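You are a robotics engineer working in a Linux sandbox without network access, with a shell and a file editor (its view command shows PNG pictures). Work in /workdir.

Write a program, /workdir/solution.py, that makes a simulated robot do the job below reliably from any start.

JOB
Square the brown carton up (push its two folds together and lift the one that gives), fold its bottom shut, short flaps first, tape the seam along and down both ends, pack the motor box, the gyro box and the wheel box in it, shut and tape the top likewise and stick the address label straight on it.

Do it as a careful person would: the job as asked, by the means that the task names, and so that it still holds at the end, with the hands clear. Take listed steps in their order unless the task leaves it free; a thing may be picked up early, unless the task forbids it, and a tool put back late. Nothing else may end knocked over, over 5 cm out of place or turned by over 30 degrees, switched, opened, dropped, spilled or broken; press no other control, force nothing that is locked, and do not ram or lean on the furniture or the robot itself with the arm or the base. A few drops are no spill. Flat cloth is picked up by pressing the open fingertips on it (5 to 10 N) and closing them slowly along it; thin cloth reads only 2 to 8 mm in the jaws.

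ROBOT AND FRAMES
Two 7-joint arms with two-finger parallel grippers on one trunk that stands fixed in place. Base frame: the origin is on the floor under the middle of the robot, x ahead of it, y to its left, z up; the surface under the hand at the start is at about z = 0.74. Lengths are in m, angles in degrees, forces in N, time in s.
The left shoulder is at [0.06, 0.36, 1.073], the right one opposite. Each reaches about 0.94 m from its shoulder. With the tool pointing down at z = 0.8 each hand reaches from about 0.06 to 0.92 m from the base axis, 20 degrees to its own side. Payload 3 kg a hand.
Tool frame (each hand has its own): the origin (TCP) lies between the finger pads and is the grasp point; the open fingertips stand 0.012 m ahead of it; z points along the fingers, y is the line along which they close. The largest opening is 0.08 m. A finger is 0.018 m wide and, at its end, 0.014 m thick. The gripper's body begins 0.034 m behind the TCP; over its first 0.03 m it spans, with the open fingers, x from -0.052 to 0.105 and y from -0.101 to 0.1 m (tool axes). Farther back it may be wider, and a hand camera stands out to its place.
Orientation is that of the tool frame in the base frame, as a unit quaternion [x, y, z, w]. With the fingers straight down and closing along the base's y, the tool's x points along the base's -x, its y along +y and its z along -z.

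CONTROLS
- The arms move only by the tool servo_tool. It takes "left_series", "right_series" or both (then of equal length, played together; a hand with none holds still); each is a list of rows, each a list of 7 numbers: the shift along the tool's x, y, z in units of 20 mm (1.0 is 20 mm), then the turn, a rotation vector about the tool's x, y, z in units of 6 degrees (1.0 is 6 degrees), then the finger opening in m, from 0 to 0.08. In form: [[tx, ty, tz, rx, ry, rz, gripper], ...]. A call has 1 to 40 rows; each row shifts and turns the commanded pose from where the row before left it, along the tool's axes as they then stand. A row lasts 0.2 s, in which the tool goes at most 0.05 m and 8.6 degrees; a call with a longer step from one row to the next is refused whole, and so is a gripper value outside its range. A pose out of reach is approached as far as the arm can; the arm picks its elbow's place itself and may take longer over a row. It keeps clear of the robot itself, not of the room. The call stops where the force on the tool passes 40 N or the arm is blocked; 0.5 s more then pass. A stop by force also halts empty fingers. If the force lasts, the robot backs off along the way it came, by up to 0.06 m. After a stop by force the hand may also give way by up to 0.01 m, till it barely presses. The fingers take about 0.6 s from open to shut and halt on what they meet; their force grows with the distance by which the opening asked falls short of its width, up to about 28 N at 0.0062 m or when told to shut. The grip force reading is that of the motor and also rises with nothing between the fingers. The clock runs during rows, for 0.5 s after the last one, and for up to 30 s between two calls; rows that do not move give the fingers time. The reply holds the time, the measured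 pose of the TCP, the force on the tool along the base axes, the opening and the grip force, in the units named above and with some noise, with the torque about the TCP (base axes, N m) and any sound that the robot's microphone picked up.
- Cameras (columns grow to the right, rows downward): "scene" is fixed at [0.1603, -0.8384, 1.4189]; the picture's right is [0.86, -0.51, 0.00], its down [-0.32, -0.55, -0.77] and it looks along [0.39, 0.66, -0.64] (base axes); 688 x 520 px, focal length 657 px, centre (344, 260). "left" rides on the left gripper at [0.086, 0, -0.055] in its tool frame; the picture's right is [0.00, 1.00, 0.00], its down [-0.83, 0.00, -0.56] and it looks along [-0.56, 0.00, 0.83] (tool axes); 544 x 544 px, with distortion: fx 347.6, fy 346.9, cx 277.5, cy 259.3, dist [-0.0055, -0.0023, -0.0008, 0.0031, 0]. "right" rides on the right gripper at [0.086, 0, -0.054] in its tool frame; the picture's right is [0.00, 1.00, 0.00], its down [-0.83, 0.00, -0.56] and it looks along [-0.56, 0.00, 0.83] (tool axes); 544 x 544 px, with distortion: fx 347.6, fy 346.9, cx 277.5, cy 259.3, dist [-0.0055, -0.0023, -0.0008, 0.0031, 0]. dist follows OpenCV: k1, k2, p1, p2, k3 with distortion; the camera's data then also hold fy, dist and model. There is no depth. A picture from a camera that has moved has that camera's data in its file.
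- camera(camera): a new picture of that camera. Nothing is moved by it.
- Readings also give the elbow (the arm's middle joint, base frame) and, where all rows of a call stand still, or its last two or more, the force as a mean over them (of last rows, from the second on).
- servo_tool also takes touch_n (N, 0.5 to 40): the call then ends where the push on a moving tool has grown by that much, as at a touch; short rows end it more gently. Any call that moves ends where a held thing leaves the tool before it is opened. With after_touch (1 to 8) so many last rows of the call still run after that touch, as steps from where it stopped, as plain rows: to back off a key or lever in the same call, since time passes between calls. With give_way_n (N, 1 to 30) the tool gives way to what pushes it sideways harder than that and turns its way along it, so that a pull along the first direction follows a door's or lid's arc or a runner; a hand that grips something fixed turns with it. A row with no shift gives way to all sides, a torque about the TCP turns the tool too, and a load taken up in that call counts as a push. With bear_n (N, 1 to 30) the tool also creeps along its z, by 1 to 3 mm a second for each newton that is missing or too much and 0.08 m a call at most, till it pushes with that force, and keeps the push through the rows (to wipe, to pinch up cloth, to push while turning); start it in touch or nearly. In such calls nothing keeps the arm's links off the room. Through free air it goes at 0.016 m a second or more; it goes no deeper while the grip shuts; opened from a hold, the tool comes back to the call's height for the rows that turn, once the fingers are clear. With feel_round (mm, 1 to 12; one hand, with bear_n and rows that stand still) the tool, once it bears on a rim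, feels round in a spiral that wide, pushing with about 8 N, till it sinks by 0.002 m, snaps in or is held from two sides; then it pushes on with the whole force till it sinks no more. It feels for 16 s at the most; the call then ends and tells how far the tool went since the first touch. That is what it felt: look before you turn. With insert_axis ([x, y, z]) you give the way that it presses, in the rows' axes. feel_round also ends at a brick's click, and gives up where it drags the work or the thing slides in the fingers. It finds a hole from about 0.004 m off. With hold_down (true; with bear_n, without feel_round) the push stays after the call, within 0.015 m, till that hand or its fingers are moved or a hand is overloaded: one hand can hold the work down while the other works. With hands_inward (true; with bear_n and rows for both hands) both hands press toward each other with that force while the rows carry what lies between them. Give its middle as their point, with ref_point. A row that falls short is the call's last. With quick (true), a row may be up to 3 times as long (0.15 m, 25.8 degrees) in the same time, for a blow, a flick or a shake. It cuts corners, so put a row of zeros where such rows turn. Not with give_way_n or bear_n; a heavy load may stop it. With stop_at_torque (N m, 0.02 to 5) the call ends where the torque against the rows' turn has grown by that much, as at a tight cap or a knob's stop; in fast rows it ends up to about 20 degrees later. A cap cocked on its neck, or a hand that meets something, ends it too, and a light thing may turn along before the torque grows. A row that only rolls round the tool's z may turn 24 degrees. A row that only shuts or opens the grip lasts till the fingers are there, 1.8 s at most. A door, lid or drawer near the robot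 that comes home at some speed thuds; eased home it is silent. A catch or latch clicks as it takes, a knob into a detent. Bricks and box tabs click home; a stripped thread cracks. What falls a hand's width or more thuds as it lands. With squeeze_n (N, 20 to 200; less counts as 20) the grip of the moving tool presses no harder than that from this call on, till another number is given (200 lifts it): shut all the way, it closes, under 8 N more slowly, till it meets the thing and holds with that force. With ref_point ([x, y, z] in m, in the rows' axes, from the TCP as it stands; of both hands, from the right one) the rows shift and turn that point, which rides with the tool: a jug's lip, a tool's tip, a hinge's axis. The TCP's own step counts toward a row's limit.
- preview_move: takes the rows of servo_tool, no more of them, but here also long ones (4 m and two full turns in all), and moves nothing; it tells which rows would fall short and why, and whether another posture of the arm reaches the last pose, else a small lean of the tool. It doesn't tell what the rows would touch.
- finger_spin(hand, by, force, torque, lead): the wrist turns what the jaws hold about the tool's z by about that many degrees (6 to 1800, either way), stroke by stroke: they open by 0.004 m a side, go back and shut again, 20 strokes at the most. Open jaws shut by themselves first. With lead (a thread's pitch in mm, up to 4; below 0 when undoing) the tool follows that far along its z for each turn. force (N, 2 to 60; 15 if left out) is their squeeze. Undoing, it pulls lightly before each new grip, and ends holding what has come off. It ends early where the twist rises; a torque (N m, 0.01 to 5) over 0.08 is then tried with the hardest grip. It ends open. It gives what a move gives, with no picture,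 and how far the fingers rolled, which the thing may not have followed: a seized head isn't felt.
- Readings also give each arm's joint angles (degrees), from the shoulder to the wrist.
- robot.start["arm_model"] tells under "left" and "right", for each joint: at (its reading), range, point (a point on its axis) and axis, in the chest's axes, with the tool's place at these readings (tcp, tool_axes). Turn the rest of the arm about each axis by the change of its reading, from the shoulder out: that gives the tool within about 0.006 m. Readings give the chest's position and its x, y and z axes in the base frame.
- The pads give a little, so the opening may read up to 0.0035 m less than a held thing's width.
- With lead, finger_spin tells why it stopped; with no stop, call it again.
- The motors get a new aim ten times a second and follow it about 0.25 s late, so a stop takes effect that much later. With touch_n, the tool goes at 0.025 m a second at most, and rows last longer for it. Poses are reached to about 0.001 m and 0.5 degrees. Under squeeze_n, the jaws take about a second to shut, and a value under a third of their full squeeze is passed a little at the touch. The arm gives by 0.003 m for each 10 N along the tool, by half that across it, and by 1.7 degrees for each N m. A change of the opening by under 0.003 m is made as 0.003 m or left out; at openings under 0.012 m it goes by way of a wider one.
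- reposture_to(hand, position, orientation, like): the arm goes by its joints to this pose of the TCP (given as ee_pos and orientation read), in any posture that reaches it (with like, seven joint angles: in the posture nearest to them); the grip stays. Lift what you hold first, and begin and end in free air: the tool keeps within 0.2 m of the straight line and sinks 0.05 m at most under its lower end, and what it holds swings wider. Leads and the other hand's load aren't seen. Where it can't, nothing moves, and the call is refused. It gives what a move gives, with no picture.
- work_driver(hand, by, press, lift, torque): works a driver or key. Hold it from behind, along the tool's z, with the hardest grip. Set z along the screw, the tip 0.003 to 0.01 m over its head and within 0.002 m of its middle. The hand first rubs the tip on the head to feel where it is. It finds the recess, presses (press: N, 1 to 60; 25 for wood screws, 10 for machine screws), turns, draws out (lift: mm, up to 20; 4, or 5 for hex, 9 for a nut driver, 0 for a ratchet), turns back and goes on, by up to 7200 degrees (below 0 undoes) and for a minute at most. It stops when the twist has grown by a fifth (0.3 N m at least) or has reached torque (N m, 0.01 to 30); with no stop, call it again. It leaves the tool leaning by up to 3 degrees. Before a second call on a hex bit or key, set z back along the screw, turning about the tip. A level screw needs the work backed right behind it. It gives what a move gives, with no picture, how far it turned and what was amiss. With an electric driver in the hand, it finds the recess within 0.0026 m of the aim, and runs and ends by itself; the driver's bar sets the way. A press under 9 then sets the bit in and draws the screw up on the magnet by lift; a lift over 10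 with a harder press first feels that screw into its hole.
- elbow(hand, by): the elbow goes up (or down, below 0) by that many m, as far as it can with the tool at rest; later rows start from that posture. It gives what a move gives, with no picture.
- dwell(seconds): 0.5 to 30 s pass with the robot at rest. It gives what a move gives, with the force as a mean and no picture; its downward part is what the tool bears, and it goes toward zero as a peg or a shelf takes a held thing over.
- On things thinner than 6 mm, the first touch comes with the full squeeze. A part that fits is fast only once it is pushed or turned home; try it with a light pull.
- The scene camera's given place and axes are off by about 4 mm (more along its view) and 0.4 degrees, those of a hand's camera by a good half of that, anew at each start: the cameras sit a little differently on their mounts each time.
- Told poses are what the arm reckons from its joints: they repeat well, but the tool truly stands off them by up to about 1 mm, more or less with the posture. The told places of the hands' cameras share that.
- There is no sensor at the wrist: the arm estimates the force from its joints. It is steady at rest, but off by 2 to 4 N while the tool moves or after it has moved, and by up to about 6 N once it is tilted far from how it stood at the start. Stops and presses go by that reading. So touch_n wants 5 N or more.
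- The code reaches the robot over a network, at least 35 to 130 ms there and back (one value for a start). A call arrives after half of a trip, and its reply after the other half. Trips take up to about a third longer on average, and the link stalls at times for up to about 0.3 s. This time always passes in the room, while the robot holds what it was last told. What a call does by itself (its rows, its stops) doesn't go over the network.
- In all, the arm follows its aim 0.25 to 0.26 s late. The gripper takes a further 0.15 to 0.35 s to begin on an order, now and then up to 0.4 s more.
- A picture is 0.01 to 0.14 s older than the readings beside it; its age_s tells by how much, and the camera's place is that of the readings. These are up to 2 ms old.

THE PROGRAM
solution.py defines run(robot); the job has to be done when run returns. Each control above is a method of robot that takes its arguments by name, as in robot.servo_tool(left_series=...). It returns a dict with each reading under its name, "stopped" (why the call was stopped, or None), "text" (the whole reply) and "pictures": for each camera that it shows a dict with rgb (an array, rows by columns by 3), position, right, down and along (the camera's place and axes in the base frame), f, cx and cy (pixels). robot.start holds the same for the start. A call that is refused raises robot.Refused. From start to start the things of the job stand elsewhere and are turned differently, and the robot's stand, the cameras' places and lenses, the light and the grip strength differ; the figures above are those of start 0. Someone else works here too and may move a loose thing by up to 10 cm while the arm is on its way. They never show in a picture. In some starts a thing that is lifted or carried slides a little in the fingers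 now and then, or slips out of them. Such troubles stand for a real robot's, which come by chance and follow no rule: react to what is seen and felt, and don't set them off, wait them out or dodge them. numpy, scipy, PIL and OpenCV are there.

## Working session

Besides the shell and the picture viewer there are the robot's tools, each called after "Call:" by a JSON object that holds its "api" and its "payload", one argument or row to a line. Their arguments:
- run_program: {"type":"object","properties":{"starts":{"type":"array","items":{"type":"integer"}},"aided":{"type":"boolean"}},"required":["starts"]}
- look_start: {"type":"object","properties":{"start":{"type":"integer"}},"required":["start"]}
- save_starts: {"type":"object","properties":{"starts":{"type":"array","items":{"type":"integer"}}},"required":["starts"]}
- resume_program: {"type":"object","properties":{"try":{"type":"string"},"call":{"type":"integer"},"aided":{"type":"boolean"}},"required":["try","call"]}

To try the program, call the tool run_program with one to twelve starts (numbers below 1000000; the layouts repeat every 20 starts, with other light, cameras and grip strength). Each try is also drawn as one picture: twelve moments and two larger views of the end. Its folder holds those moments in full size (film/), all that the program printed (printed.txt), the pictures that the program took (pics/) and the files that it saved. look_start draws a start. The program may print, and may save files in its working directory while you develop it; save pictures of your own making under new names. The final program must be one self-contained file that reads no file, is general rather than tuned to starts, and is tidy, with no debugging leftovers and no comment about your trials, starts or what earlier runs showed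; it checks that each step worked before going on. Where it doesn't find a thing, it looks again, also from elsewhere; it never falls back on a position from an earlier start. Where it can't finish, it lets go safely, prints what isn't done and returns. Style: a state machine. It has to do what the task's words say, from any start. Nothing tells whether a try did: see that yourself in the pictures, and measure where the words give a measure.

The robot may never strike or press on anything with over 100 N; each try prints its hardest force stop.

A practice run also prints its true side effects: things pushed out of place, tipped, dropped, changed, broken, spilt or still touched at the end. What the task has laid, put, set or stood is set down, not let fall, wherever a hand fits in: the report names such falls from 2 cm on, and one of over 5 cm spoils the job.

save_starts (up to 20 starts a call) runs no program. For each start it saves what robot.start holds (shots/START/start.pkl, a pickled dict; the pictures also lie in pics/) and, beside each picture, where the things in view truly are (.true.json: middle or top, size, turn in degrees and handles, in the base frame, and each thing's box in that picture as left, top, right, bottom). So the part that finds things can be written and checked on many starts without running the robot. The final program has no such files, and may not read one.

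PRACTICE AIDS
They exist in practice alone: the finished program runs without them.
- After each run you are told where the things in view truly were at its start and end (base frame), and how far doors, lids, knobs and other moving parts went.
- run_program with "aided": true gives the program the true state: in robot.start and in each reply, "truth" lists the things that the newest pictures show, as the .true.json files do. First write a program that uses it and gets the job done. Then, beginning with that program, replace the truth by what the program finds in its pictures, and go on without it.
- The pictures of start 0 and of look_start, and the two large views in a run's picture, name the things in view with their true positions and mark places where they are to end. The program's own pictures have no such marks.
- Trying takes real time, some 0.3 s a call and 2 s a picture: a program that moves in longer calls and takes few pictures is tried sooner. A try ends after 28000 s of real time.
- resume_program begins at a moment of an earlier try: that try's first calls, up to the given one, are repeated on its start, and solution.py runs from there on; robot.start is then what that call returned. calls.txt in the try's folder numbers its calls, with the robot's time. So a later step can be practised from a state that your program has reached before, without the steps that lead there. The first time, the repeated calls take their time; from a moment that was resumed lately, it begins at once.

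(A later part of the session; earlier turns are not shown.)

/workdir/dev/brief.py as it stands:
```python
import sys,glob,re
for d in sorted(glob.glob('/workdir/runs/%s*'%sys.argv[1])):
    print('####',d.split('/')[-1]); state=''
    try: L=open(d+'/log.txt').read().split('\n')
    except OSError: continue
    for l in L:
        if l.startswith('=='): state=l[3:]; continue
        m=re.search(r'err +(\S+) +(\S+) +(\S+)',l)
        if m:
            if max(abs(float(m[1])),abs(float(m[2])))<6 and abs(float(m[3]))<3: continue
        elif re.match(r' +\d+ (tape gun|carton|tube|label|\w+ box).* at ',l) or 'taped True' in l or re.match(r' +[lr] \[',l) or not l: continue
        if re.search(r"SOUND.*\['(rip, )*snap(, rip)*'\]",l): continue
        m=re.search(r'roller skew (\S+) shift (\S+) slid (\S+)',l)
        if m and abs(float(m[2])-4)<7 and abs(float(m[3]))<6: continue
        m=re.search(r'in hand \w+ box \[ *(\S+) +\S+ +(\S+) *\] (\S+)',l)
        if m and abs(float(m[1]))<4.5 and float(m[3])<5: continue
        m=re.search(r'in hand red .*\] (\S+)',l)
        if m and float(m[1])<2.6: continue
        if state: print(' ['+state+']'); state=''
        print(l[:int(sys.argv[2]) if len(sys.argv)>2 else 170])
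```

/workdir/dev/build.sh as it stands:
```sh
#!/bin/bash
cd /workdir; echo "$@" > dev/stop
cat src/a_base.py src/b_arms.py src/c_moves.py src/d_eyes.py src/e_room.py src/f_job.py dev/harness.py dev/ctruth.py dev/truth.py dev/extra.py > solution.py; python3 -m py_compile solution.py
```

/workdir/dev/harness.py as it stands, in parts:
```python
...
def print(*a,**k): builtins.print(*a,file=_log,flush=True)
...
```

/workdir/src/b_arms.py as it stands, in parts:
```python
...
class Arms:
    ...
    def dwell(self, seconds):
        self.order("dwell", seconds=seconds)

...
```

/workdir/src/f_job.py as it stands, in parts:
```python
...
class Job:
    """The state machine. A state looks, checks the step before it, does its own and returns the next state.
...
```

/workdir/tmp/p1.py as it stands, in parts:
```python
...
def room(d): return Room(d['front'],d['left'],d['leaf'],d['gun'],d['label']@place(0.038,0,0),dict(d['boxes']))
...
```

Call:
{"api": "run_program", "payload": {
  "starts": [45,46,47,48,49,50,51,52],
  "aided": true
}}

```text
start 45: the program ran to its end; ended at 712 s after 425 calls; force stops 0; side effects: none; picture: runs/078_start45/film.png
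truly, at the start (base frame, m): brown carton middle [0.524, -0.073, 0.742], turned -90.0 degrees; motor box middle [0.421, 0.07, 0.758], turned 76.0 degrees; brown carton inside top [0.485, -0.073, 0.811], turned -90.0 degrees; gyro box middle [0.385, 0.201, 0.753], turned 51.0 degrees; wheel box middle [0.554, 0.21, 0.755], turned -135.0 degrees; address label middle [0.647, 0.13, 0.815], turned -90.0 degrees; brown carton back top flap middle [0.603, -0.207, 0.75], turned to 0.0 degrees (shut 90.0, open 0.0); brown carton right top flap middle [0.599, -0.235, 0.744], turned to -0.0 degrees (shut 90.0, open 0.0); brown carton back wall middle [0.524, -0.207, 0.75], turned to 178.0 degrees (shut 90.0, open 0.0); brown carton right wall middle [0.524, -0.235, 0.744], turned to 2.0 degrees (shut 90.0, open 0.0); label feeder middle [0.685, 0.13, 0.777], turned -90.0 degrees; red tape gun middle [0.553, -0.426, 0.769], turned 2.0 degrees; brown carton front top flap middle [0.603, -0.073, 0.742], turned to 0.0 degrees (shut 90.0, open 0.0); brown carton left top flap middle [0.599, -0.045, 0.748], turned to 0.0 degrees (shut 90.0, open 0.0); brown carton back bottom flap middle [0.445, -0.207, 0.75], turned to 0.0 degrees (shut 90.0, open 0.0); carton leaflet middle [0.918, -0.16, 0.873], turned -90.0 degrees
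truly, at the end (base frame, m): brown carton middle [0.515, -0.077, 0.853], turned -170.0 degrees; motor box middle [0.421, 0.07, 0.758], turned 76.0 degrees; brown carton inside top [0.528, -0.145, 0.892], turned -170.0 degrees; gyro box middle [0.385, 0.201, 0.753], turned 51.0 degrees; new propeller middle [0.549, -0.56, 0.765], turned 0.0 degrees; thick washer middle [0.454, -0.652, 0.751], turned 90.0 degrees; knurled nut middle [0.454, -0.704, 0.753], turned 90.0 degrees; brown carton back bottom flap middle [0.529, -0.187, 0.918], turned to 53.2 degrees (shut 90.0, open 0.0); brown carton front bottom flap middle [0.52, -0.104, 0.918], turned to 53.2 degrees (shut 90.0, open 0.0); brown carton back wall middle [0.534, -0.214, 0.853], turned to 92.9 degrees (shut 90.0, open 0.0); spinner cone middle [0.454, -0.764, 0.771], turned 90.0 degrees; brown carton right bottom flap middle [0.463, -0.158, 0.893], turned to 90.6 degrees (shut 90.0, open 0.0); brown carton right wall middle [0.429, -0.163, 0.853], turned to 87.1 degrees (shut 90.0, open 0.0); brown carton back top flap middle [0.534, -0.213, 0.774], turned to 1.6 degrees (shut 90.0, open 0.0)
truly, parts that move: brown carton back top flap turns from 90 (shut) to 0 (open) degrees: 0 at the start, 0 to 2.8 on the way, 1.6 at the end; brown carton right top flap turns from 90 (shut) to 0 (open) degrees: -0 at the start, -0 to -0 on the way, -0 at the end; brown carton back wall turns from 90 (shut) to 0 (open) degrees: 178 at the start, 51 to 178 on the way, 92.9 at the end; brown carton right wall turns from 90 (shut) to 0 (open) degrees: 2 at the start, 2 to 129 on the way, 87.1 at the end; brown carton front top flap turns from 90 (shut) to 0 (open) degrees: 0 at the start, -1.1 to 1.7 on the way, -0.4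 at the end; brown carton left top flap turns from 90 (shut) to 0 (open) degrees: 0 at the start, 0 to 1.3 on the way, 1.3 at the end; brown carton back bottom flap turns from 90 (shut) to 0 (open) degrees: 0 at the start, -1.6 to 90.4 on the way, 53.2 at the end; brown carton left bottom flap turns from 90 (shut) to 0 (open) degrees: 0 at the start, 0 to 154.6 on the way, 92.1 at the end

start 46: the program ran to its end; ended at 924 s after 463 calls; force stops 0; side effects: none; picture: runs/078_start46/film.png
truly, at the start (base frame, m): brown carton middle [0.498, -0.112, 0.742], turned -95.0 degrees; motor box middle [0.377, 0.095, 0.758], turned -157.0 degrees; brown carton inside top [0.46, -0.108, 0.811], turned -95.0 degrees; gyro box middle [0.496, 0.084, 0.753], turned 31.0 degrees; wheel box middle [0.512, 0.195, 0.755], turned -133.0 degrees; address label middle [0.63, 0.109, 0.815], turned -59.0 degrees; brown carton back top flap middle [0.564, -0.253, 0.75], turned to 0.0 degrees (shut 90.0, open 0.0); label feeder middle [0.663, 0.128, 0.777], turned -59.0 degrees; brown carton right top flap middle [0.558, -0.28, 0.744], turned to -0.0 degrees (shut 90.0, open 0.0); brown carton back wall middle [0.486, -0.246, 0.75], turned to 178.0 degrees (shut 90.0, open 0.0); brown carton right wall middle [0.483, -0.274, 0.744], turned to 2.0 degrees (shut 90.0, open 0.0); brown carton front top flap middle [0.577, -0.119, 0.742], turned to 0.0 degrees (shut 90.0, open 0.0); brown carton back bottom flap middle [0.407, -0.238, 0.75], turned to 0.0 degrees (shut 90.0, open 0.0); brown carton left top flap middle [0.576, -0.091, 0.748], turned to 0.0 degrees (shut 90.0, open 0.0); brown carton right bottom flap middle [0.408, -0.266, 0.744],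 turned to -0.0 degrees (shut 90.0, open 0.0); red tape gun middle [0.59, -0.449, 0.769], turned -9.0 degrees
truly, at the end (base frame, m): brown carton middle [0.498, -0.103, 0.786], turned 16.0 degrees; address label middle [0.516, -0.138, 0.833], turned -74.0 degrees; new propeller middle [0.499, -0.56, 0.765], turned 0.0 degrees; thick washer middle [0.404, -0.652, 0.751], turned 90.0 degrees; red tape gun middle [0.595, -0.449, 0.769], turned -10.0 degrees; knurled nut middle [0.404, -0.704, 0.753], turned 90.0 degrees; label feeder middle [0.663, 0.128, 0.777], turned -59.0 degrees; spinner cone middle [0.404, -0.764, 0.771], turned 90.0 degrees; brown carton back top flap middle [0.53, -0.203, 0.831], turned to 89.9 degrees (shut 90.0, open 0.0); brown carton left top flap middle [0.459, -0.186, 0.827], turned to 89.9 degrees (shut 90.0, open 0.0); brown carton back wall middle [0.54, -0.236, 0.786], turned to 91.5 degrees (shut 90.0, open 0.0); brown carton left wall middle [0.426, -0.196, 0.786], turned to 88.5 degrees (shut 90.0, open 0.0)
truly, parts that move: brown carton back top flap turns from 90 (shut) to 0 (open) degrees: 0 at the start, -83.8 to 90.4 on the way, 89.9 at the end; brown carton right top flap turns from 90 (shut) to 0 (open) degrees: -0 at the start, -0 to 101.1 on the way, 89.9 at the end; brown carton back wall turns from 90 (shut) to 0 (open) degrees: 178 at the start, 47.4 to 178 on the way, 91.5 at the end; brown carton right wall turns from 90 (shut) to 0 (open) degrees: 2 at the start, 2 to 132.6 on the way, 88.5 at the end; brown carton front top flap turns from 90 (shut) to 0 (open) degrees: 0 at the start, -83.5 to 90.4 on the way, 90.2 at the end; brown carton back bottom flap turns from 90 (shut) to 0 (open) degrees: 0 at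 the start, -1.6 to 90.4 on the way, 90.1 at the end; brown carton left top flap turns from 90 (shut) to 0 (open) degrees: 0 at the start, 0 to 99.5 on the way, 89.9 at the end; brown carton right bottom flap turns from 90 (shut) to 0 (open) degrees: -0 at the start, -0 to 152.5 on the way, 89.7 at the end

start 47: the program ran to its end; ended at 967 s after 492 calls; force stops 1, the hardest at 40 N; side effects: none; picture: runs/078_start47/film.png
truly, at the start (base frame, m): brown carton middle [0.477, -0.15, 0.742], turned -34.0 degrees; motor box middle [0.399, 0.09, 0.758], turned -112.0 degrees; brown carton inside top [0.456, -0.182, 0.811], turned -34.0 degrees; gyro box middle [0.395, 0.19, 0.753], turned -49.0 degrees; wheel box middle [0.516, 0.189, 0.755], turned 9.0 degrees; address label middle [0.607, 0.17, 0.815], turned -90.0 degrees; brown carton back bottom flap middle [0.546, -0.29, 0.75], turned to 0.0 degrees (shut 90.0, open 0.0); brown carton front bottom flap middle [0.434, -0.216, 0.742], turned to 0.0 degrees (shut 90.0, open 0.0); brown carton left bottom flap middle [0.413, -0.197, 0.748], turned to 0.0 degrees (shut 90.0, open 0.0); brown carton back wall middle [0.59, -0.224, 0.75], turned to 178.0 degrees (shut 90.0, open 0.0); brown carton left wall middle [0.454, -0.134, 0.748], turned to 2.0 degrees (shut 90.0, open 0.0); brown carton right bottom flap middle [0.571, -0.302, 0.744], turned to -0.0 degrees (shut 90.0, open 0.0); brown carton back top flap middle [0.633, -0.158, 0.75], turned to 0.0 degrees (shut 90.0, open 0.0); brown carton left top flap middle [0.496, -0.072, 0.748], turned to 0.0 degrees (shut 90.0, open 0.0); brown carton front top flap middle [0.521, -0.084, 0.742], turned to 0.0 degrees (shut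 90.0, open 0.0); red tape gun middle [0.508, -0.439, 0.769], turned 9.0 degrees
truly, at the end (base frame, m): brown carton middle [0.512, -0.078, 0.786], turned 18.0 degrees; address label middle [0.628, 0.167, 0.815], turned -96.0 degrees; new propeller middle [0.499, -0.56, 0.765], turned 0.0 degrees; red tape gun middle [0.511, -0.437, 0.769], turned 9.0 degrees; thick washer middle [0.404, -0.652, 0.751], turned 90.0 degrees; label feeder middle [0.645, 0.17, 0.777], turned -90.0 degrees; knurled nut middle [0.404, -0.704, 0.753], turned 90.0 degrees; spinner cone middle [0.404, -0.764, 0.771], turned 90.0 degrees; brown carton back top flap middle [0.547, -0.177, 0.831], turned to 90.1 degrees (shut 90.0, open 0.0); brown carton front top flap middle [0.522, -0.111, 0.831], turned to 90.3 degrees (shut 90.0, open 0.0); brown carton left top flap middle [0.475, -0.162, 0.827], turned to 89.9 degrees (shut 90.0, open 0.0); brown carton back wall middle [0.557, -0.209, 0.786], turned to 91.5 degrees (shut 90.0, open 0.0)
truly, parts that move: brown carton back bottom flap turns from 90 (shut) to 0 (open) degrees: 0 at the start, -1.6 to 90.5 on the way, 90 at the end; brown carton front bottom flap turns from 90 (shut) to 0 (open) degrees: 0 at the start, -1.2 to 90.4 on the way, 90.1 at the end; brown carton left bottom flap turns from 90 (shut) to 0 (open) degrees: 0 at the start, 0 to 150.1 on the way, 89.7 at the end; brown carton back wall turns from 90 (shut) to 0 (open) degrees: 178 at the start, 47.1 to 178 on the way, 91.5 at the end; brown carton left wall turns from 90 (shut) to 0 (open) degrees: 2 at the start, 2 to 132.9 on the way, 88.5 at the end; brown carton right bottom flap turns from 90 (shut) to 0 (open) degrees: -0 at the start, -0 to 158.5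 on the way, 89.7 at the end; brown carton back top flap turns from 90 (shut) to 0 (open) degrees: 0 at the start, -89.9 to 90.4 on the way, 90.1 at the end; brown carton left top flap turns from 90 (shut) to 0 (open) degrees: 0 at the start, 0 to 103.8 on the way, 89.9 at the end

start 48: the program ran to its end; ended at 960 s after 460 calls; force stops 0; side effects: none; picture: runs/078_start48/film.png
truly, at the start (base frame, m): brown carton middle [0.568, -0.171, 0.742], turned -94.0 degrees; motor box middle [0.57, -0.021, 0.758], turned -176.0 degrees; brown carton inside top [0.529, -0.168, 0.811], turned -94.0 degrees; gyro box middle [0.449, 0.087, 0.753], turned -58.0 degrees; wheel box middle [0.548, 0.074, 0.755], turned 148.0 degrees; address label middle [0.68, 0.056, 0.815], turned -82.0 degrees; label feeder middle [0.717, 0.061, 0.777], turned -82.0 degrees; brown carton back wall middle [0.557, -0.305, 0.75], turned to 178.0 degrees (shut 90.0, open 0.0); brown carton back bottom flap middle [0.479, -0.299, 0.75], turned to 0.0 degrees (shut 90.0, open 0.0); brown carton right wall middle [0.555, -0.333, 0.744], turned to 2.0 degrees (shut 90.0, open 0.0); brown carton right bottom flap middle [0.48, -0.327, 0.744], turned to -0.0 degrees (shut 90.0, open 0.0); brown carton back top flap middle [0.636, -0.311, 0.75], turned to 0.0 degrees (shut 90.0, open 0.0); brown carton front bottom flap middle [0.489, -0.165, 0.742], turned to 0.0 degrees (shut 90.0, open 0.0); brown carton left wall middle [0.57, -0.143, 0.748], turned to 2.0 degrees (shut 90.0, open 0.0); brown carton left bottom flap middle [0.495, -0.137, 0.748], turned to 0.0 degrees (shut 90.0, open 0.0); brown carton right top flap middle [0.63, -0.339, 0.744], turned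 to -0.0 degrees (shut 90.0, open 0.0)
truly, at the end (base frame, m): brown carton middle [0.489, -0.127, 0.786], turned 17.0 degrees; address label middle [0.506, -0.161, 0.833], turned -72.0 degrees; red tape gun middle [0.589, -0.508, 0.769], turned 14.0 degrees; new propeller middle [0.549, -0.66, 0.765], turned 0.0 degrees; brown carton back top flap middle [0.522, -0.226, 0.831], turned to 89.9 degrees (shut 90.0, open 0.0); brown carton left top flap middle [0.451, -0.21, 0.827], turned to 90.0 degrees (shut 90.0, open 0.0); thick washer middle [0.454, -0.752, 0.751], turned 90.0 degrees; brown carton back wall middle [0.532, -0.259, 0.786], turned to 91.4 degrees (shut 90.0, open 0.0); brown carton left wall middle [0.418, -0.221, 0.786], turned to 88.6 degrees (shut 90.0, open 0.0); knurled nut middle [0.454, -0.804, 0.753], turned 90.0 degrees; brown carton front top flap middle [0.499, -0.16, 0.831], turned to 90.3 degrees (shut 90.0, open 0.0); brown carton right top flap middle [0.571, -0.175, 0.827], turned to 90.0 degrees (shut 90.0, open 0.0); label feeder middle [0.717, 0.061, 0.777], turned -82.0 degrees
truly, parts that move: brown carton back wall turns from 90 (shut) to 0 (open) degrees: 178 at the start, 51 to 178 on the way, 91.4 at the end; brown carton back bottom flap turns from 90 (shut) to 0 (open) degrees: 0 at the start, -1.6 to 90.4 on the way, 90 at the end; brown carton right wall turns from 90 (shut) to 0 (open) degrees: 2 at the start, 2 to 129 on the way, 88.6 at the end; brown carton right bottom flap turns from 90 (shut) to 0 (open) degrees: -0 at the start, -0 to 156 on the way, 89.7 at the end; brown carton back top flap turns from 90 (shut) to 0 (open) degrees: 0 at the start, -87.1 to 90.4 on the way, 89.9 at the end; brown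 carton front bottom flap turns from 90 (shut) to 0 (open) degrees: 0 at the start, -1.3 to 90.4 on the way, 90 at the end; brown carton left wall turns from 90 (shut) to 0 (open) degrees: 2 at the start, 2 to 129 on the way, 88.6 at the end; brown carton left bottom flap turns from 90 (shut) to 0 (open) degrees: 0 at the start, 0 to 154 on the way, 89.7 at the end

start 49: the program ran to its end; ended at 899 s after 438 calls; force stops 0; side effects: none; picture: runs/078_start49/film.png
truly, at the start (base frame, m): motor box middle [0.33, 0.179, 0.758], turned -30.0 degrees; brown carton inside top [0.353, -0.067, 0.811], turned -82.0 degrees; gyro box middle [0.378, 0.26, 0.753], turned 171.0 degrees; wheel box middle [0.455, 0.127, 0.755], turned 27.0 degrees; address label middle [0.579, 0.188, 0.815], turned -115.0 degrees; red tape gun middle [0.54, -0.335, 0.769], turned 1.0 degrees; brown carton back top flap middle [0.487, -0.185, 0.75], turned to 0.0 degrees (shut 90.0, open 0.0); label feeder middle [0.613, 0.172, 0.777], turned -115.0 degrees; brown carton back wall middle [0.409, -0.195, 0.75], turned to 178.0 degrees (shut 90.0, open 0.0); carton leaflet middle [0.809, -0.067, 0.873], turned -90.0 degrees; brown carton front top flap middle [0.469, -0.051, 0.742], turned to 0.0 degrees (shut 90.0, open 0.0); brown carton left top flap middle [0.462, -0.024, 0.748], turned to 0.0 degrees (shut 90.0, open 0.0); brown carton back bottom flap middle [0.33, -0.206, 0.75], turned to 0.0 degrees (shut 90.0, open 0.0); brown carton left wall middle [0.387, -0.034, 0.748], turned to 2.0 degrees (shut 90.0, open 0.0); brown carton front bottom flap middle [0.312, -0.072, 0.742], turned to 0.0 degrees (shut 90.0, open 0.0); brown carton left bottom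 flap middle [0.313, -0.044, 0.748], turned to 0.0 degrees (shut 90.0, open 0.0)
truly, at the end (base frame, m): brown carton middle [0.47, -0.017, 0.786], turned 20.0 degrees; motor box middle [0.465, -0.098, 0.765], turned 20.0 degrees; gyro box middle [0.462, -0.095, 0.796], turned 21.0 degrees; wheel box middle [0.536, -0.049, 0.762], turned 25.0 degrees; address label middle [0.579, 0.188, 0.815], turned -115.0 degrees; new propeller middle [0.449, -0.51, 0.765], turned 0.0 degrees; brown carton front top flap middle [0.459, 0.012, 0.846], turned to -63.8 degrees (shut 90.0, open 0.0); thick washer middle [0.354, -0.602, 0.751], turned 90.0 degrees; label feeder middle [0.613, 0.172, 0.777], turned -115.0 degrees; knurled nut middle [0.354, -0.654, 0.753], turned 90.0 degrees; spinner cone middle [0.354, -0.714, 0.771], turned 90.0 degrees; red tape gun middle [0.548, -0.338, 0.769], turned -6.0 degrees; brown carton right top flap middle [0.556, -0.061, 0.828], turned to 88.6 degrees (shut 90.0, open 0.0); brown carton left top flap middle [0.437, -0.101, 0.83], turned to 84.4 degrees (shut 90.0, open 0.0); broken propeller middle [0.671, -0.673, 0.745], turned -82.0 degrees; brown carton back top flap middle [0.514, -0.12, 0.853], turned to 50.6 degrees (shut 90.0, open 0.0)
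truly, parts that move: brown carton back top flap turns from 90 (shut) to 0 (open) degrees: 0 at the start, -85.3 to 90.4 on the way, 50.6 at the end; brown carton back wall turns from 90 (shut) to 0 (open) degrees: 178 at the start, 47.6 to 178 on the way, 92.9 at the end; brown carton front top flap turns from 90 (shut) to 0 (open) degrees: 0 at the start, -117.3 to 0.8 on the way, -63.8 at the end; brown carton left top flap turns from 90 (shut) to 0 (open) degrees: 0 at the start, 0 to 101.7 on the way, 84.4 at the end; brown carton back bottom flap turns from 90 (shut) to 0 (open) degrees: 0 at the start, -1.6 to 90.4 on the way, 90 at the end; brown carton left wall turns from 90 (shut) to 0 (open) degrees: 2 at the start, 2 to 132.4 on the way, 87.1 at the end; brown carton front bottom flap turns from 90 (shut) to 0 (open) degrees: 0 at the start, -1.4 to 90.5 on the way, 90 at the end; brown carton left bottom flap turns from 90 (shut) to 0 (open) degrees: 0 at the start, 0 to 159.1 on the way, 89.7 at the end

start 50: the program ran to its end; ended at 232 s after 170 calls; force stops 0; side effects: none; picture: runs/078_start50/film.png
truly, at the start (base frame, m): brown carton middle [0.54, -0.151, 0.742], turned -100.0 degrees; motor box middle [0.33, -0.038, 0.758], turned 9.0 degrees; brown carton inside top [0.502, -0.144, 0.811], turned -100.0 degrees; gyro box middle [0.334, 0.056, 0.753], turned 173.0 degrees; wheel box middle [0.422, 0.136, 0.755], turned -86.0 degrees; address label middle [0.576, 0.076, 0.815], turned -78.0 degrees; brown carton back bottom flap middle [0.438, -0.27, 0.75], turned to 0.0 degrees (shut 90.0, open 0.0); brown carton back wall middle [0.516, -0.284, 0.75], turned to 178.0 degrees (shut 90.0, open 0.0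); label feeder middle [0.613, 0.084, 0.777], turned -78.0 degrees; red tape gun middle [0.491, -0.454, 0.769], turned 12.0 degrees; brown carton back top flap middle [0.594, -0.298, 0.75], turned to 0.0 degrees (shut 90.0, open 0.0); brown carton front bottom flap middle [0.462, -0.137, 0.742], turned to 0.0 degrees (shut 90.0, open 0.0); brown carton left bottom flap middle [0.471, -0.11, 0.748], turned to 0.0 degrees (shut 90.0, open 0.0); brown carton left wall middle [0.545, -0.124, 0.748], turned to 2.0 degrees (shut 90.0, open 0.0); brown carton front top flap middle [0.618, -0.165, 0.742], turned to 0.0 degrees (shut 90.0, open 0.0); brown carton left top flap middle [0.619, -0.137, 0.748], turned to 0.0 degrees (shut 90.0, open 0.0)
truly, at the end (base frame, m): motor box middle [0.273, 0.005, 0.758], turned 51.0 degrees; brown carton inside top [0.327, -0.122, 0.811], turned -39.0 degrees; gyro box middle [0.314, 0.073, 0.753], turned 169.0 degrees; wheel box middle [0.422, 0.136, 0.755], turned -86.0 degrees; address label middle [0.576, 0.076, 0.815], turned -78.0 degrees; new propeller middle [0.449, -0.61, 0.765], turned 0.0 degrees; red tape gun middle [0.491, -0.454, 0.769], turned 12.0 degrees; brown carton left top flap middle [0.356, 0.001, 0.798], turned to 0.0 degrees (shut 90.0, open 0.0); label feeder middle [0.613, 0.084, 0.777], turned -78.0 degrees; thick washer middle [0.354, -0.702, 0.751], turned 90.0 degrees; brown carton back bottom flap middle [0.366, -0.206, 0.852], turned to 0.0 degrees (shut 90.0, open 0.0); brown carton back top flap middle [0.466, -0.083, 0.852], turned to 0.0 degrees (shut 90.0, open 0.0); brown carton right bottom flap middle [0.411, -0.237, 0.796], turned to 0.0 degrees (shut 90.0, open 0.0); knurled nut middle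 [0.354, -0.754, 0.753], turned 90.0 degrees; brown carton left wall middle [0.309, -0.057, 0.798], turned to 52.0 degrees (shut 90.0, open 0.0); brown carton front top flap middle [0.401, -0.031, 0.742], turned to 0.2 degrees (shut 90.0, open 0.0)
truly, parts that move: brown carton back bottom flap turns from 90 (shut) to 0 (open) degrees: 0 at the start, 0 to 0 on the way, 0 at the end; brown carton back wall turns from 90 (shut) to 0 (open) degrees: 178 at the start, 86.1 to 178 on the way, 128 at the end; brown carton back top flap turns from 90 (shut) to 0 (open) degrees: 0 at the start, 0 to 0 on the way, 0 at the end; brown carton front bottom flap turns from 90 (shut) to 0 (open) degrees: 0 at the start, 0 to 0.1 on the way, 0.1 at the end; brown carton left bottom flap turns from 90 (shut) to 0 (open) degrees: 0 at the start, 0 to 0 on the way, 0 at the end; brown carton left wall turns from 90 (shut) to 0 (open) degrees: 2 at the start, 2 to 93.9 on the way, 52 at the end; brown carton front top flap turns from 90 (shut) to 0 (open) degrees: 0 at the start, 0 to 0.3 on the way, 0.2 at the end; brown carton left top flap turns from 90 (shut) to 0 (open) degrees: 0 at the start, 0 to 0 on the way, 0 at the end

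start 51: the program ran to its end; ended at 1058 s after 550 calls; force stops 0; side effects: none; picture: runs/078_start51/film.png
truly, at the start (base frame, m): brown carton middle [0.424, -0.122, 0.742], turned -90.0 degrees; motor box middle [0.583, -0.055, 0.758], turned -111.0 degrees; brown carton inside top [0.385, -0.122, 0.811], turned -90.0 degrees; gyro box middle [0.323, 0.13, 0.753], turned 126.0 degrees; wheel box middle [0.467, 0.164, 0.755], turned 139.0 degrees; address label middle [0.547, 0.08, 0.815], turned -90.0 degrees; brown carton back top flap middle [0.503, -0.257, 0.75], turned to 0.0 degrees (shut 90.0, open 0.0); carton leaflet middle [0.818, -0.21, 0.873], turned -90.0 degrees; red tape gun middle [0.453, -0.476, 0.769], turned 2.0 degrees; brown carton back wall middle [0.424, -0.257, 0.75], turned to 178.0 degrees (shut 90.0, open 0.0); label feeder middle [0.585, 0.08, 0.777], turned -90.0 degrees; brown carton front top flap middle [0.503, -0.122, 0.742], turned to 0.0 degrees (shut 90.0, open 0.0); brown carton left top flap middle [0.499, -0.095, 0.748], turned to 0.0 degrees (shut 90.0, open 0.0); brown carton back bottom flap middle [0.345, -0.257, 0.75], turned to 0.0 degrees (shut 90.0, open 0.0); brown carton left wall middle [0.424, -0.095, 0.748], turned to 2.0 degrees (shut 90.0, open 0.0); yellow video plug middle [0.747, 0.452, 0.746], turned -90.0 degrees
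truly, at the end (base frame, m): brown carton middle [0.488, -0.126, 0.786], turned 17.0 degrees; address label middle [0.504, -0.158, 0.833], turned -73.0 degrees; new propeller middle [0.449, -0.61, 0.765], turned 0.0 degrees; label feeder middle [0.585, 0.08, 0.777], turned -90.0 degrees; thick washer middle [0.354, -0.702, 0.751], turned 90.0 degrees; brown carton back top flap middle [0.521, -0.225, 0.831], turned to 90.0 degrees (shut 90.0, open 0.0); brown carton left top flap middle [0.45, -0.21, 0.827], turned to 89.9 degrees (shut 90.0, open 0.0); brown carton back wall middle [0.531, -0.258, 0.786], turned to 91.5 degrees (shut 90.0, open 0.0); knurled nut middle [0.354, -0.754, 0.753], turned 90.0 degrees; red tape gun middle [0.615, -0.276, 0.769], turned -151.0 degrees; brown carton left wall middle [0.417, -0.221, 0.786], turned to 88.5 degrees (shut 90.0, open 0.0); spinner cone middle [0.354, -0.814, 0.771], turned 90.0 degrees; brown carton front top flap middle [0.498, -0.159, 0.831], turned to 90.2 degrees (shut 90.0, open 0.0); brown carton right top flap middle [0.569, -0.175, 0.827], turned to 89.9 degrees (shut 90.0, open 0.0)
truly, parts that move: brown carton back top flap turns from 90 (shut) to 0 (open) degrees: 0 at the start, -83.3 to 90.4 on the way, 90 at the end; brown carton back wall turns from 90 (shut) to 0 (open) degrees: 178 at the start, 49.5 to 178 on the way, 91.5 at the end; brown carton front top flap turns from 90 (shut) to 0 (open) degrees: 0 at the start, -86.3 to 90.4 on the way, 90.2 at the end; brown carton left top flap turns from 90 (shut) to 0 (open) degrees: 0 at the start, 0 to 99.2 on the way, 89.9 at the end; brown carton back bottom flap turns from 90 (shut) to 0 (open) degrees: 0 at the start, -1.6 to 90.4 on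 the way, 90 at the end; brown carton left wall turns from 90 (shut) to 0 (open) degrees: 2 at the start, 2 to 130.5 on the way, 88.5 at the end; brown carton left bottom flap turns from 90 (shut) to 0 (open) degrees: 0 at the start, 0 to 158 on the way, 89.7 at the end; brown carton front bottom flap turns from 90 (shut) to 0 (open) degrees: 0 at the start, -1.2 to 90.5 on the way, 90 at the end

start 52: the program ran to its end; ended at 632 s after 362 calls; force stops 0; side effects: none; picture: runs/078_start52/film.png
truly, at the start (base frame, m): brown carton middle [0.401, -0.149, 0.742], turned -94.0 degrees; motor box middle [0.374, 0.034, 0.758], turned 130.0 degrees; brown carton inside top [0.362, -0.146, 0.811], turned -94.0 degrees; gyro box middle [0.375, 0.146, 0.753], turned 137.0 degrees; wheel box middle [0.479, 0.035, 0.755], turned -137.0 degrees; address label middle [0.621, 0.048, 0.815], turned -94.0 degrees; red tape gun middle [0.551, -0.476, 0.769], turned -9.0 degrees; brown carton back top flap middle [0.47, -0.289, 0.75], turned to 0.0 degrees (shut 90.0, open 0.0); label feeder middle [0.659, 0.045, 0.777], turned -94.0 degrees; brown carton back wall middle [0.391, -0.284, 0.75], turned to 178.0 degrees (shut 90.0, open 0.0); brown carton front top flap middle [0.48, -0.155, 0.742], turned to 0.0 degrees (shut 90.0, open 0.0); carton leaflet middle [0.875, -0.257, 0.873], turned -91.0 degrees; brown carton left top flap middle [0.478, -0.127, 0.748], turned to 0.0 degrees (shut 90.0, open 0.0); new propeller middle [0.499, -0.61, 0.765], turned 0.0 degrees; brown carton back bottom flap middle [0.312, -0.278, 0.75], turned to 0.0 degrees (shut 90.0, open 0.0); brown carton left wall middle [0.403, -0.122, 0.748], turned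 to 2.0 degrees (shut 90.0, open 0.0)
truly, at the end (base frame, m): brown carton middle [0.533, -0.119, 0.853], turned -177.0 degrees; motor box middle [0.374, 0.034, 0.758], turned 130.0 degrees; brown carton inside top [0.538, -0.188, 0.892], turned -177.0 degrees; wheel box middle [0.483, 0.044, 0.755], turned -140.0 degrees; new propeller middle [0.499, -0.61, 0.765], turned 0.0 degrees; brown carton back bottom flap middle [0.534, -0.23, 0.918], turned to 53.1 degrees (shut 90.0, open 0.0); brown carton back wall middle [0.536, -0.258, 0.853], turned to 92.6 degrees (shut 90.0, open 0.0); thick washer middle [0.404, -0.702, 0.751], turned 90.0 degrees; brown carton right bottom flap middle [0.472, -0.194, 0.891], turned to 94.5 degrees (shut 90.0, open 0.0); brown carton right wall middle [0.438, -0.194, 0.853], turned to 87.4 degrees (shut 90.0, open 0.0); knurled nut middle [0.404, -0.754, 0.753], turned 90.0 degrees; brown carton back top flap middle [0.536, -0.257, 0.774], turned to 1.5 degrees (shut 90.0, open 0.0); brown carton left bottom flap middle [0.597, -0.183, 0.894], turned to 89.8 degrees (shut 90.0, open 0.0); brown carton front bottom flap middle [0.535, -0.147, 0.918], turned to 53.0 degrees (shut 90.0, open 0.0); spinner cone middle [0.404, -0.814, 0.771], turned 90.0 degrees; brown carton right top flap middle [0.438, -0.194, 0.778], turned to 0.0 degrees (shut 90.0, open 0.0)
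truly, parts that move: brown carton back top flap turns from 90 (shut) to 0 (open) degrees: 0 at the start, 0 to 2.4 on the way, 1.5 at the end; brown carton back wall turns from 90 (shut) to 0 (open) degrees: 178 at the start, 48.3 to 178 on the way, 92.6 at the end; brown carton front top flap turns from 90 (shut) to 0 (open) degrees: 0 at the start, -0.7 to 1.5 on the way, -0.4 at the end; brown carton left top flap turns from 90 (shut) to 0 (open) degrees: 0 at the start, 0 to 1.9 on the way, 1.9 at the end; brown carton back bottom flap turns from 90 (shut) to 0 (open) degrees: 0 at the start, -1.6 to 90.5 on the way, 53.1 at the end; brown carton left wall turns from 90 (shut) to 0 (open) degrees: 2 at the start, 2 to 131.7 on the way, 87.4 at the end; brown carton left bottom flap turns from 90 (shut) to 0 (open) degrees: 0 at the start, 0 to 151.3 on the way, 89.8 at the end; brown carton front bottom flap turns from 90 (shut) to 0 (open) degrees: 0 at the start, -1.3 to 90.4 on the way, 53 at the end
```

```bash
cd /workdir; python3 dev/brief.py 078 150 | grep -v '^  [0-9]* t=' | awk '/^####/{n=0} {n++; if(n<=16) print}'
```

```text
#### 078_start45
 [survey call 1 t=1]
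   11 fit_shape: the motor box was not found q0.03
survey: the motor box was not found
 [survey call 15 t=13]
   25 fit_shape: the motor box was not found q0.09
survey: the motor box was not found
 [survey call 29 t=24]
   39 motor box at 0.412 0.073 77 err   0.5   9.8   0.8 q0.17
   39 gyro box at 0.381 0.204 56 err  -0.0   5.5   5.0 q0.56
 [place_flat call 55 t=65]
   61 carton at 0.530 -0.144 -86 err   2.4   5.7   3.7 q0.88
 [place_flat call 66 t=80]
   72 carton at 0.484 -0.186 -104 err   9.2   6.6   4.6 q0.89
 [tape call 202 t=376]
   gun in hand [ 5. -1. 21.] [ -3.  -0. -15.]
#### 078_start46
 [pack call 285 t=565]
   in hand wheel box [2.5 0.  7.7] 14.6 q0.65 true [ 2.2 -0.1  7.3] tilt 15
 [tape call 365 t=736]
   roller skew 1 shift 12.2 slid 1.9 gap 23.0
tape: the roller did not find the carton
 [put_gun_back call 397 t=792]
   gun in hand [-2.  1.  1.] [-3.  0. -2.]
 [check_label call 453 t=905]
end 463 924.3 not done: []
#### 078_start47
 [make_room call 14 t=16]
   STOP 18 stopped in row 4 (left hand): the force on the tool passed its limit at 40 N (the readings are from after the stop); the commanded pose is 
make_room: a move was stopped in row 4 (left hand): the force on the tool passed its limit at 40 N
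 [survey call 22 t=28]
   32 label feeder at 0.654 0.167 -0 err -12.4   2.6   5.9 q0.62
   32 motor box at 0.395 0.091 64 err   0.1  -4.1  -4.3 q0.20
 [tape call 172 t=344]
   gun in hand [ 0.  1. -2.] [-0.  0. -3.]
 [pack call 272 t=554]
pack: the gyro box was missed
 [pack call 293 t=583]
   302 fit_shape: the gyro box was not found q-0.65
 [take_label call 448 t=898]
   452 label feeder at 0.646 0.168 -0 err -20.6   2.9   5.7 q0.64
   455 label feeder at 0.662 0.168 0 err  -4.1   4.7   6.3 q0.77
#### 078_start48
 [place_flat call 27 t=45]
   33 carton at 0.571 -0.241 -91 err   0.3   7.6   3.3 q0.87
 [tape call 163 t=338]
   gun in hand [ 3.  0. -2.] [ 2. -0. -2.]
 [check_label call 450 t=940]
end 460 960.1 not done: []
#### 078_start49
 [place_flat call 28 t=43]
   34 carton at 0.403 -0.121 -79 err  -7.8   4.0   3.1 q0.87
 [tape call 164 t=346]
   gun in hand [-0.  1.  6.] [-2.  0. -7.]
   in hand red [-0.4  0.9 -5.1] 8.4 q0.84 
   roller skew 3 shift 13.4 slid 2.2 gap 23.7
tape: the roller did not find the carton
 [put_gun_back call 197 t=405]
   gun in hand [-1.  0. 12.] [ -5.  -1. -11.]
   in hand red [-1.3 -0.1 -9.4] 15.5 q0.86 
 [pack call 294 t=608]
   STOP 310 stopped in row 8 (left hand): the held thing left the tool; the commanded pose is now the measured one
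   SOUND 310 ['thud']
pack: a thing has slipped out of the fingers
 [hold_shut call 370 t=772]
#### 078_start50
 [place_flat call 27 t=44]
   33 carton at 0.523 -0.215 -94 err  -3.0  -5.6   5.8 q0.90
 [place_flat call 38 t=63]
   44 carton at 0.480 -0.188 -50 err   8.5  -3.2   4.7 q0.90
 [place_flat call 49 t=78]
   55 carton at 0.471 -0.186 -37 err   8.2  -1.7   4.5 q0.90
 [place_flat call 60 t=93]
   66 carton at 0.467 -0.185 -31 err   7.7  -1.3   4.2 q0.89
 [place_tube call 94 t=164]
   99 find_tube: the carton was not found q0.74
   104 find_tube: the carton was not found q0.72
   109 find_tube: the carton was not found q0.74
place_tube: the carton was not found
 [survey call 113 t=183]
   123 fit_shape: the carton was not found q0.67
#### 078_start51
 [place_flat call 27 t=40]
   33 carton at 0.431 -0.191 -90 err   0.3   6.8  -0.1 q0.88
 [place_flat call 38 t=55]
   44 carton at 0.449 -0.167 -68 err   0.0  -2.8   4.3 q0.90
 [tape call 175 t=343]
   roller skew 3 shift -10.9 slid 0.0 gap 23.2
tape: the roller did not find the carton
 [check_tape call 203 t=392]
   213 taped False
   218 taped False
   223 taped False
check_tape: the tape does not hold the seam from end to end
 [tape call 250 t=454]
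   roller skew 3 shift 19.0 slid 0.0 gap 23.8
tape: the roller did not find the carton
#### 078_start52
 [survey call 1 t=1]
   11 motor box at 0.372 0.037 134 err   3.4   0.1   3.5 q0.16
 [place_flat call 15 t=18]
   21 carton at 0.401 -0.218 -91 err   0.2   4.8   3.4 q0.87
 [tape call 152 t=315]
   gun in hand [ 3.  0. 18.] [ -3.  -0. -16.]
   in hand red [ -2.5   2.4 -13. ] 21.8 q0.82 
tape: the tape gun has tipped in the fingers
 [put_gun_back call 160 t=325]
   gun in hand [ 3.  0. 18.] [ -4.  -0. -16.]
   in hand red [ -3.2   2.8 -14.6] 24.7 q0.80 
 [check_tape call 170 t=349]
   180 taped False
   185 taped False
   190 taped False
```

```bash
cd /workdir; for s in 45 52 51; do python3 dev/brief.py 078_start$s 150 | grep -v '^  [0-9]* t=' | grep -v 'taped False' | sed -n '/\[tape/,$p' | head -40; done; grep -h "finger_force\|grip" runs/078_start45/calls.txt | head -3
```

```text
 [tape call 202 t=376]
   gun in hand [ 5. -1. 21.] [ -3.  -0. -15.]
   in hand red [ -3.7  -3.5 -15.7] 26.6 q0.77 
tape: the tape gun has tipped in the fingers
 [put_gun_back call 210 t=386]
   gun in hand [ 5. -0. 21.] [ -3.   0. -16.]
   in hand red [ -4.3  -3.7 -16.7] 28.6 q0.76 
 [check_tape call 220 t=410]
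check_tape: the tape does not hold the seam from end to end
 [take_gun call 257 t=459]
   STOP 266 stopped in row 3 (right hand): the held thing left the tool; the commanded pose is now the measured one
take_gun: a thing has slipped out of the fingers
 [tape call 280 t=489]
   gun in hand [ 4. -0. 22.] [ -4.  -0. -16.]
   in hand red [ -4.4  -3.9 -16.9] 29.0 q0.76 
tape: the tape gun has tipped in the fingers
 [put_gun_back call 288 t=499]
   gun in hand [ 5.  0. 22.] [ -4.   0. -17.]
   in hand red [ -4.7  -4.1 -17.5] 30.0 q0.76 
   NOTE 293 ['right hand out of reach, approached as far as the arm can: row 5 (row 5: joint 6 at its end (1 is at the shoulder); short by 0.008 m and
put_gun_back: the right hand fell short
 [check_tape call 305 t=530]
check_tape: the tape does not hold the seam from end to end
 [tape call 352 t=596]
   gun in hand [ 4. -0. 21.] [ -4.  -0. -15.]
   in hand red [ -3.6  -3.5 -15.5] 26.2 q0.77 
tape: the tape gun has tipped in the fingers
 [check_tape call 367 t=622]
check_tape: the tape does not hold the seam from end to end
 [tape call 414 t=686]
   gun in hand [ 3. -0. 22.] [ -6.  -0. -17.]
   in hand red [ -4.6  -4.  -17.4] 29.8 q0.73 
tape: the tape gun has tipped in the fingers
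end 425 712.1 not done: ['tape the bottom', 'pack the motor box', 'pack the gyro box', 'pack the wheel box', 'fold the top shut', 'tape the top', 'sti
 [tape call 152 t=315]
   gun in hand [ 3.  0. 18.] [ -3.  -0. -16.]
   in hand red [ -2.5   2.4 -13. ] 21.8 q0.82 
tape: the tape gun has tipped in the fingers
 [put_gun_back call 160 t=325]
   gun in hand [ 3.  0. 18.] [ -4.  -0. -16.]
   in hand red [ -3.2   2.8 -14.6] 24.7 q0.80 
 [check_tape call 170 t=349]
check_tape: the tape does not hold the seam from end to end
 [tape call 217 t=411]
   gun in hand [ 4.  0. 22.] [ -5.  -0. -16.]
   in hand red [ -3.1   2.6 -14.3] 24.1 q0.77 
tape: the tape gun has tipped in the fingers
 [put_gun_back call 225 t=421]
   gun in hand [ 4. -0. 23.] [ -5.  -0. -16.]
   in hand red [ -5.    2.4 -18. ] 31.0 q0.62 
   NOTE 230 ['right hand out of reach, approached as far as the arm can: row 3 (row 3: joint 6 at its end (1 is at the shoulder); short by 0.003 m and
put_gun_back: the right hand fell short
 [check_tape call 242 t=454]
check_tape: the tape does not hold the seam from end to end
 [tape call 289 t=517]
   gun in hand [ 4. -0. 24.] [ -5.   0. -16.]
   in hand red [ -3.6   2.8 -15.4] 26.2 q0.72 
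tape: the tape gun has tipped in the fingers
 [check_tape call 304 t=543]
check_tape: the tape does not hold the seam from end to end
 [tape call 351 t=606]
   gun in hand [ 4.  0. 22.] [ -5.  -0. -17.]
   in hand red [ -3.4   2.8 -15.1] 25.5 q0.71 
tape: the tape gun has tipped in the fingers
end 362 632.3 not done: ['tape the bottom', 'pack the motor box', 'pack the gyro box', 'pack the wheel box', 'fold the top shut', 'tape the top', 'sti
 [tape call 175 t=343]
   roller skew 3 shift -10.9 slid 0.0 gap 23.2
tape: the roller did not find the carton
 [check_tape call 203 t=392]
check_tape: the tape does not hold the seam from end to end
 [tape call 250 t=454]
   roller skew 3 shift 19.0 slid 0.0 gap 23.8
tape: the roller did not find the carton
 [put_gun_back call 281 t=508]
   gun in hand [ 1.  1. 15.] [ -2.   1. -11.]
   in hand red [-1.4  0.1 -9.7] 16.1 q0.86 
 [pack call 330 t=624]
   340 motor box at 0.657 -0.086 49 err  -0.7   3.9  -4.9 q0.59
 [pack call 380 t=704]
   in hand wheel box [5.6 0.  5.5] 0.5 q0.57 true [-0.   0.3  3.7] tilt 8
 [tape call 459 t=877]
   roller skew 1 shift 14.4 slid 0.0 gap 23.1
   STOP 487 stopped in row 5 (right hand): the held thing left the tool; the commanded pose is now the measured one
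   SOUND 487 ['thud']
tape: a thing has slipped out of the fingers
 [check_label call 540 t=1038]
end 550 1058.4 not done: []
```

```bash
cd /workdir; grep -h '^==' runs/078_start51/log.txt | sed -n '12,22p' | tr '\n' ' '; grep -h '^== take_gun' runs/078_start4[569]/log.txt | tr '\n' ' '; cat > dev/extra.py <<'E'
VERB=True
_tape=Job.tape
def tape(self):
    A=self.arms; A.dwell(1); r=A.reading
    print('   held: F',r['right_ft_force'],'T',r['right_ft_torque'],'grip',r['right_finger_force'],'gun x',self.room.gun.R[:,0])
    return _tape(self)
Job.tape=tape
E
dev/build.sh put_gun_back
```

```text
== turn_to_bench call 121 t=225 == fold_short_flaps call 127 t=233 == fold_long_flaps call 138 t=268 == hold_shut call 152 t=301 == take_gun call 165 t=327 == tape call 175 t=343 == put_gun_back call 193 t=372 == check_tape call 203 t=392 == hold_shut call 227 t=413 == take_gun call 240 t=438 == tape call 250 t=454 == take_gun call 192 t=359 == take_gun call 257 t=459 == take_gun call 270 t=475 == take_gun call 342 t=579 == take_gun call 404 t=670 == take_gun call 152 t=308 == take_gun call 355 t=721 == take_gun call 154 t=329 
```

Call:
{"api": "resume_program", "payload": {
  "try": "078_start51",
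  "call": 175,
  "aided": true
}}

```text
start 51: the program ran to its end; ended at 403 s after 37 calls; force stops 0; side effects: parcel front bottom is still touched; parcel gun is still touched; picture: runs/079_start51/film.png
truly, at the start (base frame, m): brown carton middle [0.424, -0.122, 0.742], turned -90.0 degrees; motor box middle [0.583, -0.055, 0.758], turned -111.0 degrees; brown carton inside top [0.385, -0.122, 0.811], turned -90.0 degrees; gyro box middle [0.323, 0.13, 0.753], turned 126.0 degrees; wheel box middle [0.467, 0.164, 0.755], turned 139.0 degrees; address label middle [0.547, 0.08, 0.815], turned -90.0 degrees; brown carton back top flap middle [0.503, -0.257, 0.75], turned to 0.0 degrees (shut 90.0, open 0.0); carton leaflet middle [0.818, -0.21, 0.873], turned -90.0 degrees; red tape gun middle [0.453, -0.476, 0.769], turned 2.0 degrees; brown carton back wall middle [0.424, -0.257, 0.75], turned to 178.0 degrees (shut 90.0, open 0.0); label feeder middle [0.585, 0.08, 0.777], turned -90.0 degrees; brown carton front top flap middle [0.503, -0.122, 0.742], turned to 0.0 degrees (shut 90.0, open 0.0); brown carton left top flap middle [0.499, -0.095, 0.748], turned to 0.0 degrees (shut 90.0, open 0.0); brown carton back bottom flap middle [0.345, -0.257, 0.75], turned to 0.0 degrees (shut 90.0, open 0.0); brown carton left wall middle [0.424, -0.095, 0.748], turned to 2.0 degrees (shut 90.0, open 0.0); yellow video plug middle [0.747, 0.452, 0.746], turned -90.0 degrees
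truly, at the end (base frame, m): brown carton middle [0.487, -0.121, 0.853], turned -164.0 degrees; motor box middle [0.653, -0.084, 0.758], turned -126.0 degrees; gyro box middle [0.323, 0.13, 0.753], turned 126.0 degrees; wheel box middle [0.467, 0.164, 0.755], turned 139.0 degrees; address label middle [0.547, 0.08, 0.815], turned -90.0 degrees; brown carton front bottom flap middle [0.497, -0.154, 0.897], turned to 90.4 degrees (shut 90.0, open 0.0); red tape gun middle [0.581, -0.34, 1.117], turned -71.0 degrees; brown carton right bottom flap middle [0.444, -0.207, 0.893], turned to 91.0 degrees (shut 90.0, open 0.0); brown carton left bottom flap middle [0.563, -0.17, 0.891], turned to 94.3 degrees (shut 90.0, open 0.0); brown carton back bottom flap middle [0.51, -0.223, 0.897], turned to 90.2 degrees (shut 90.0, open 0.0); brown carton right wall middle [0.41, -0.215, 0.853], turned to 87.1 degrees (shut 90.0, open 0.0); brown carton left wall middle [0.597, -0.162, 0.853], turned to 87.1 degrees (shut 90.0, open 0.0); brown carton front top flap middle [0.487, -0.121, 0.774], turned to -0.6 degrees (shut 90.0, open 0.0); brown carton back wall middle [0.519, -0.256, 0.853], turned to 92.9 degrees (shut 90.0, open 0.0); brown carton right top flap middle [0.41, -0.215, 0.778], turned to -0.0 degrees (shut 90.0, open 0.0); brown carton left top flap middle [0.597, -0.162, 0.778], turned to 0.0 degrees (shut 90.0, open 0.0)
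truly, parts that move: brown carton back top flap turns from 90 (shut) to 0 (open) degrees: 0 at the start, 0 to 2.2 on the way, 1.8 at the end; brown carton back wall turns from 90 (shut) to 0 (open) degrees: 178 at the start, 49.5 to 178 on the way, 92.9 at the end; brown carton front top flap turns from 90 (shut) to 0 (open) degrees: 0 at the start, -0.7 to 0.9 on the way, -0.6 at the end; brown carton left top flap turns from 90 (shut) to 0 (open) degrees: 0 at the start, 0 to 0 on the way, 0 at the end; brown carton back bottom flap turns from 90 (shut) to 0 (open) degrees: 0 at the start, -1.6 to 90.4 on the way, 90.2 at the end; brown carton left wall turns from 90 (shut) to 0 (open) degrees: 2 at the start, 2 to 130.5 on the way, 87.1 at the end; brown carton left bottom flap turns from 90 (shut) to 0 (open) degrees: 0 at the start, 0 to 158 on the way, 94.3 at the end; brown carton front bottom flap turns from 90 (shut) to 0 (open) degrees: 0 at the start, -1.2 to 90.5 on the way, 90.4 at the end
```

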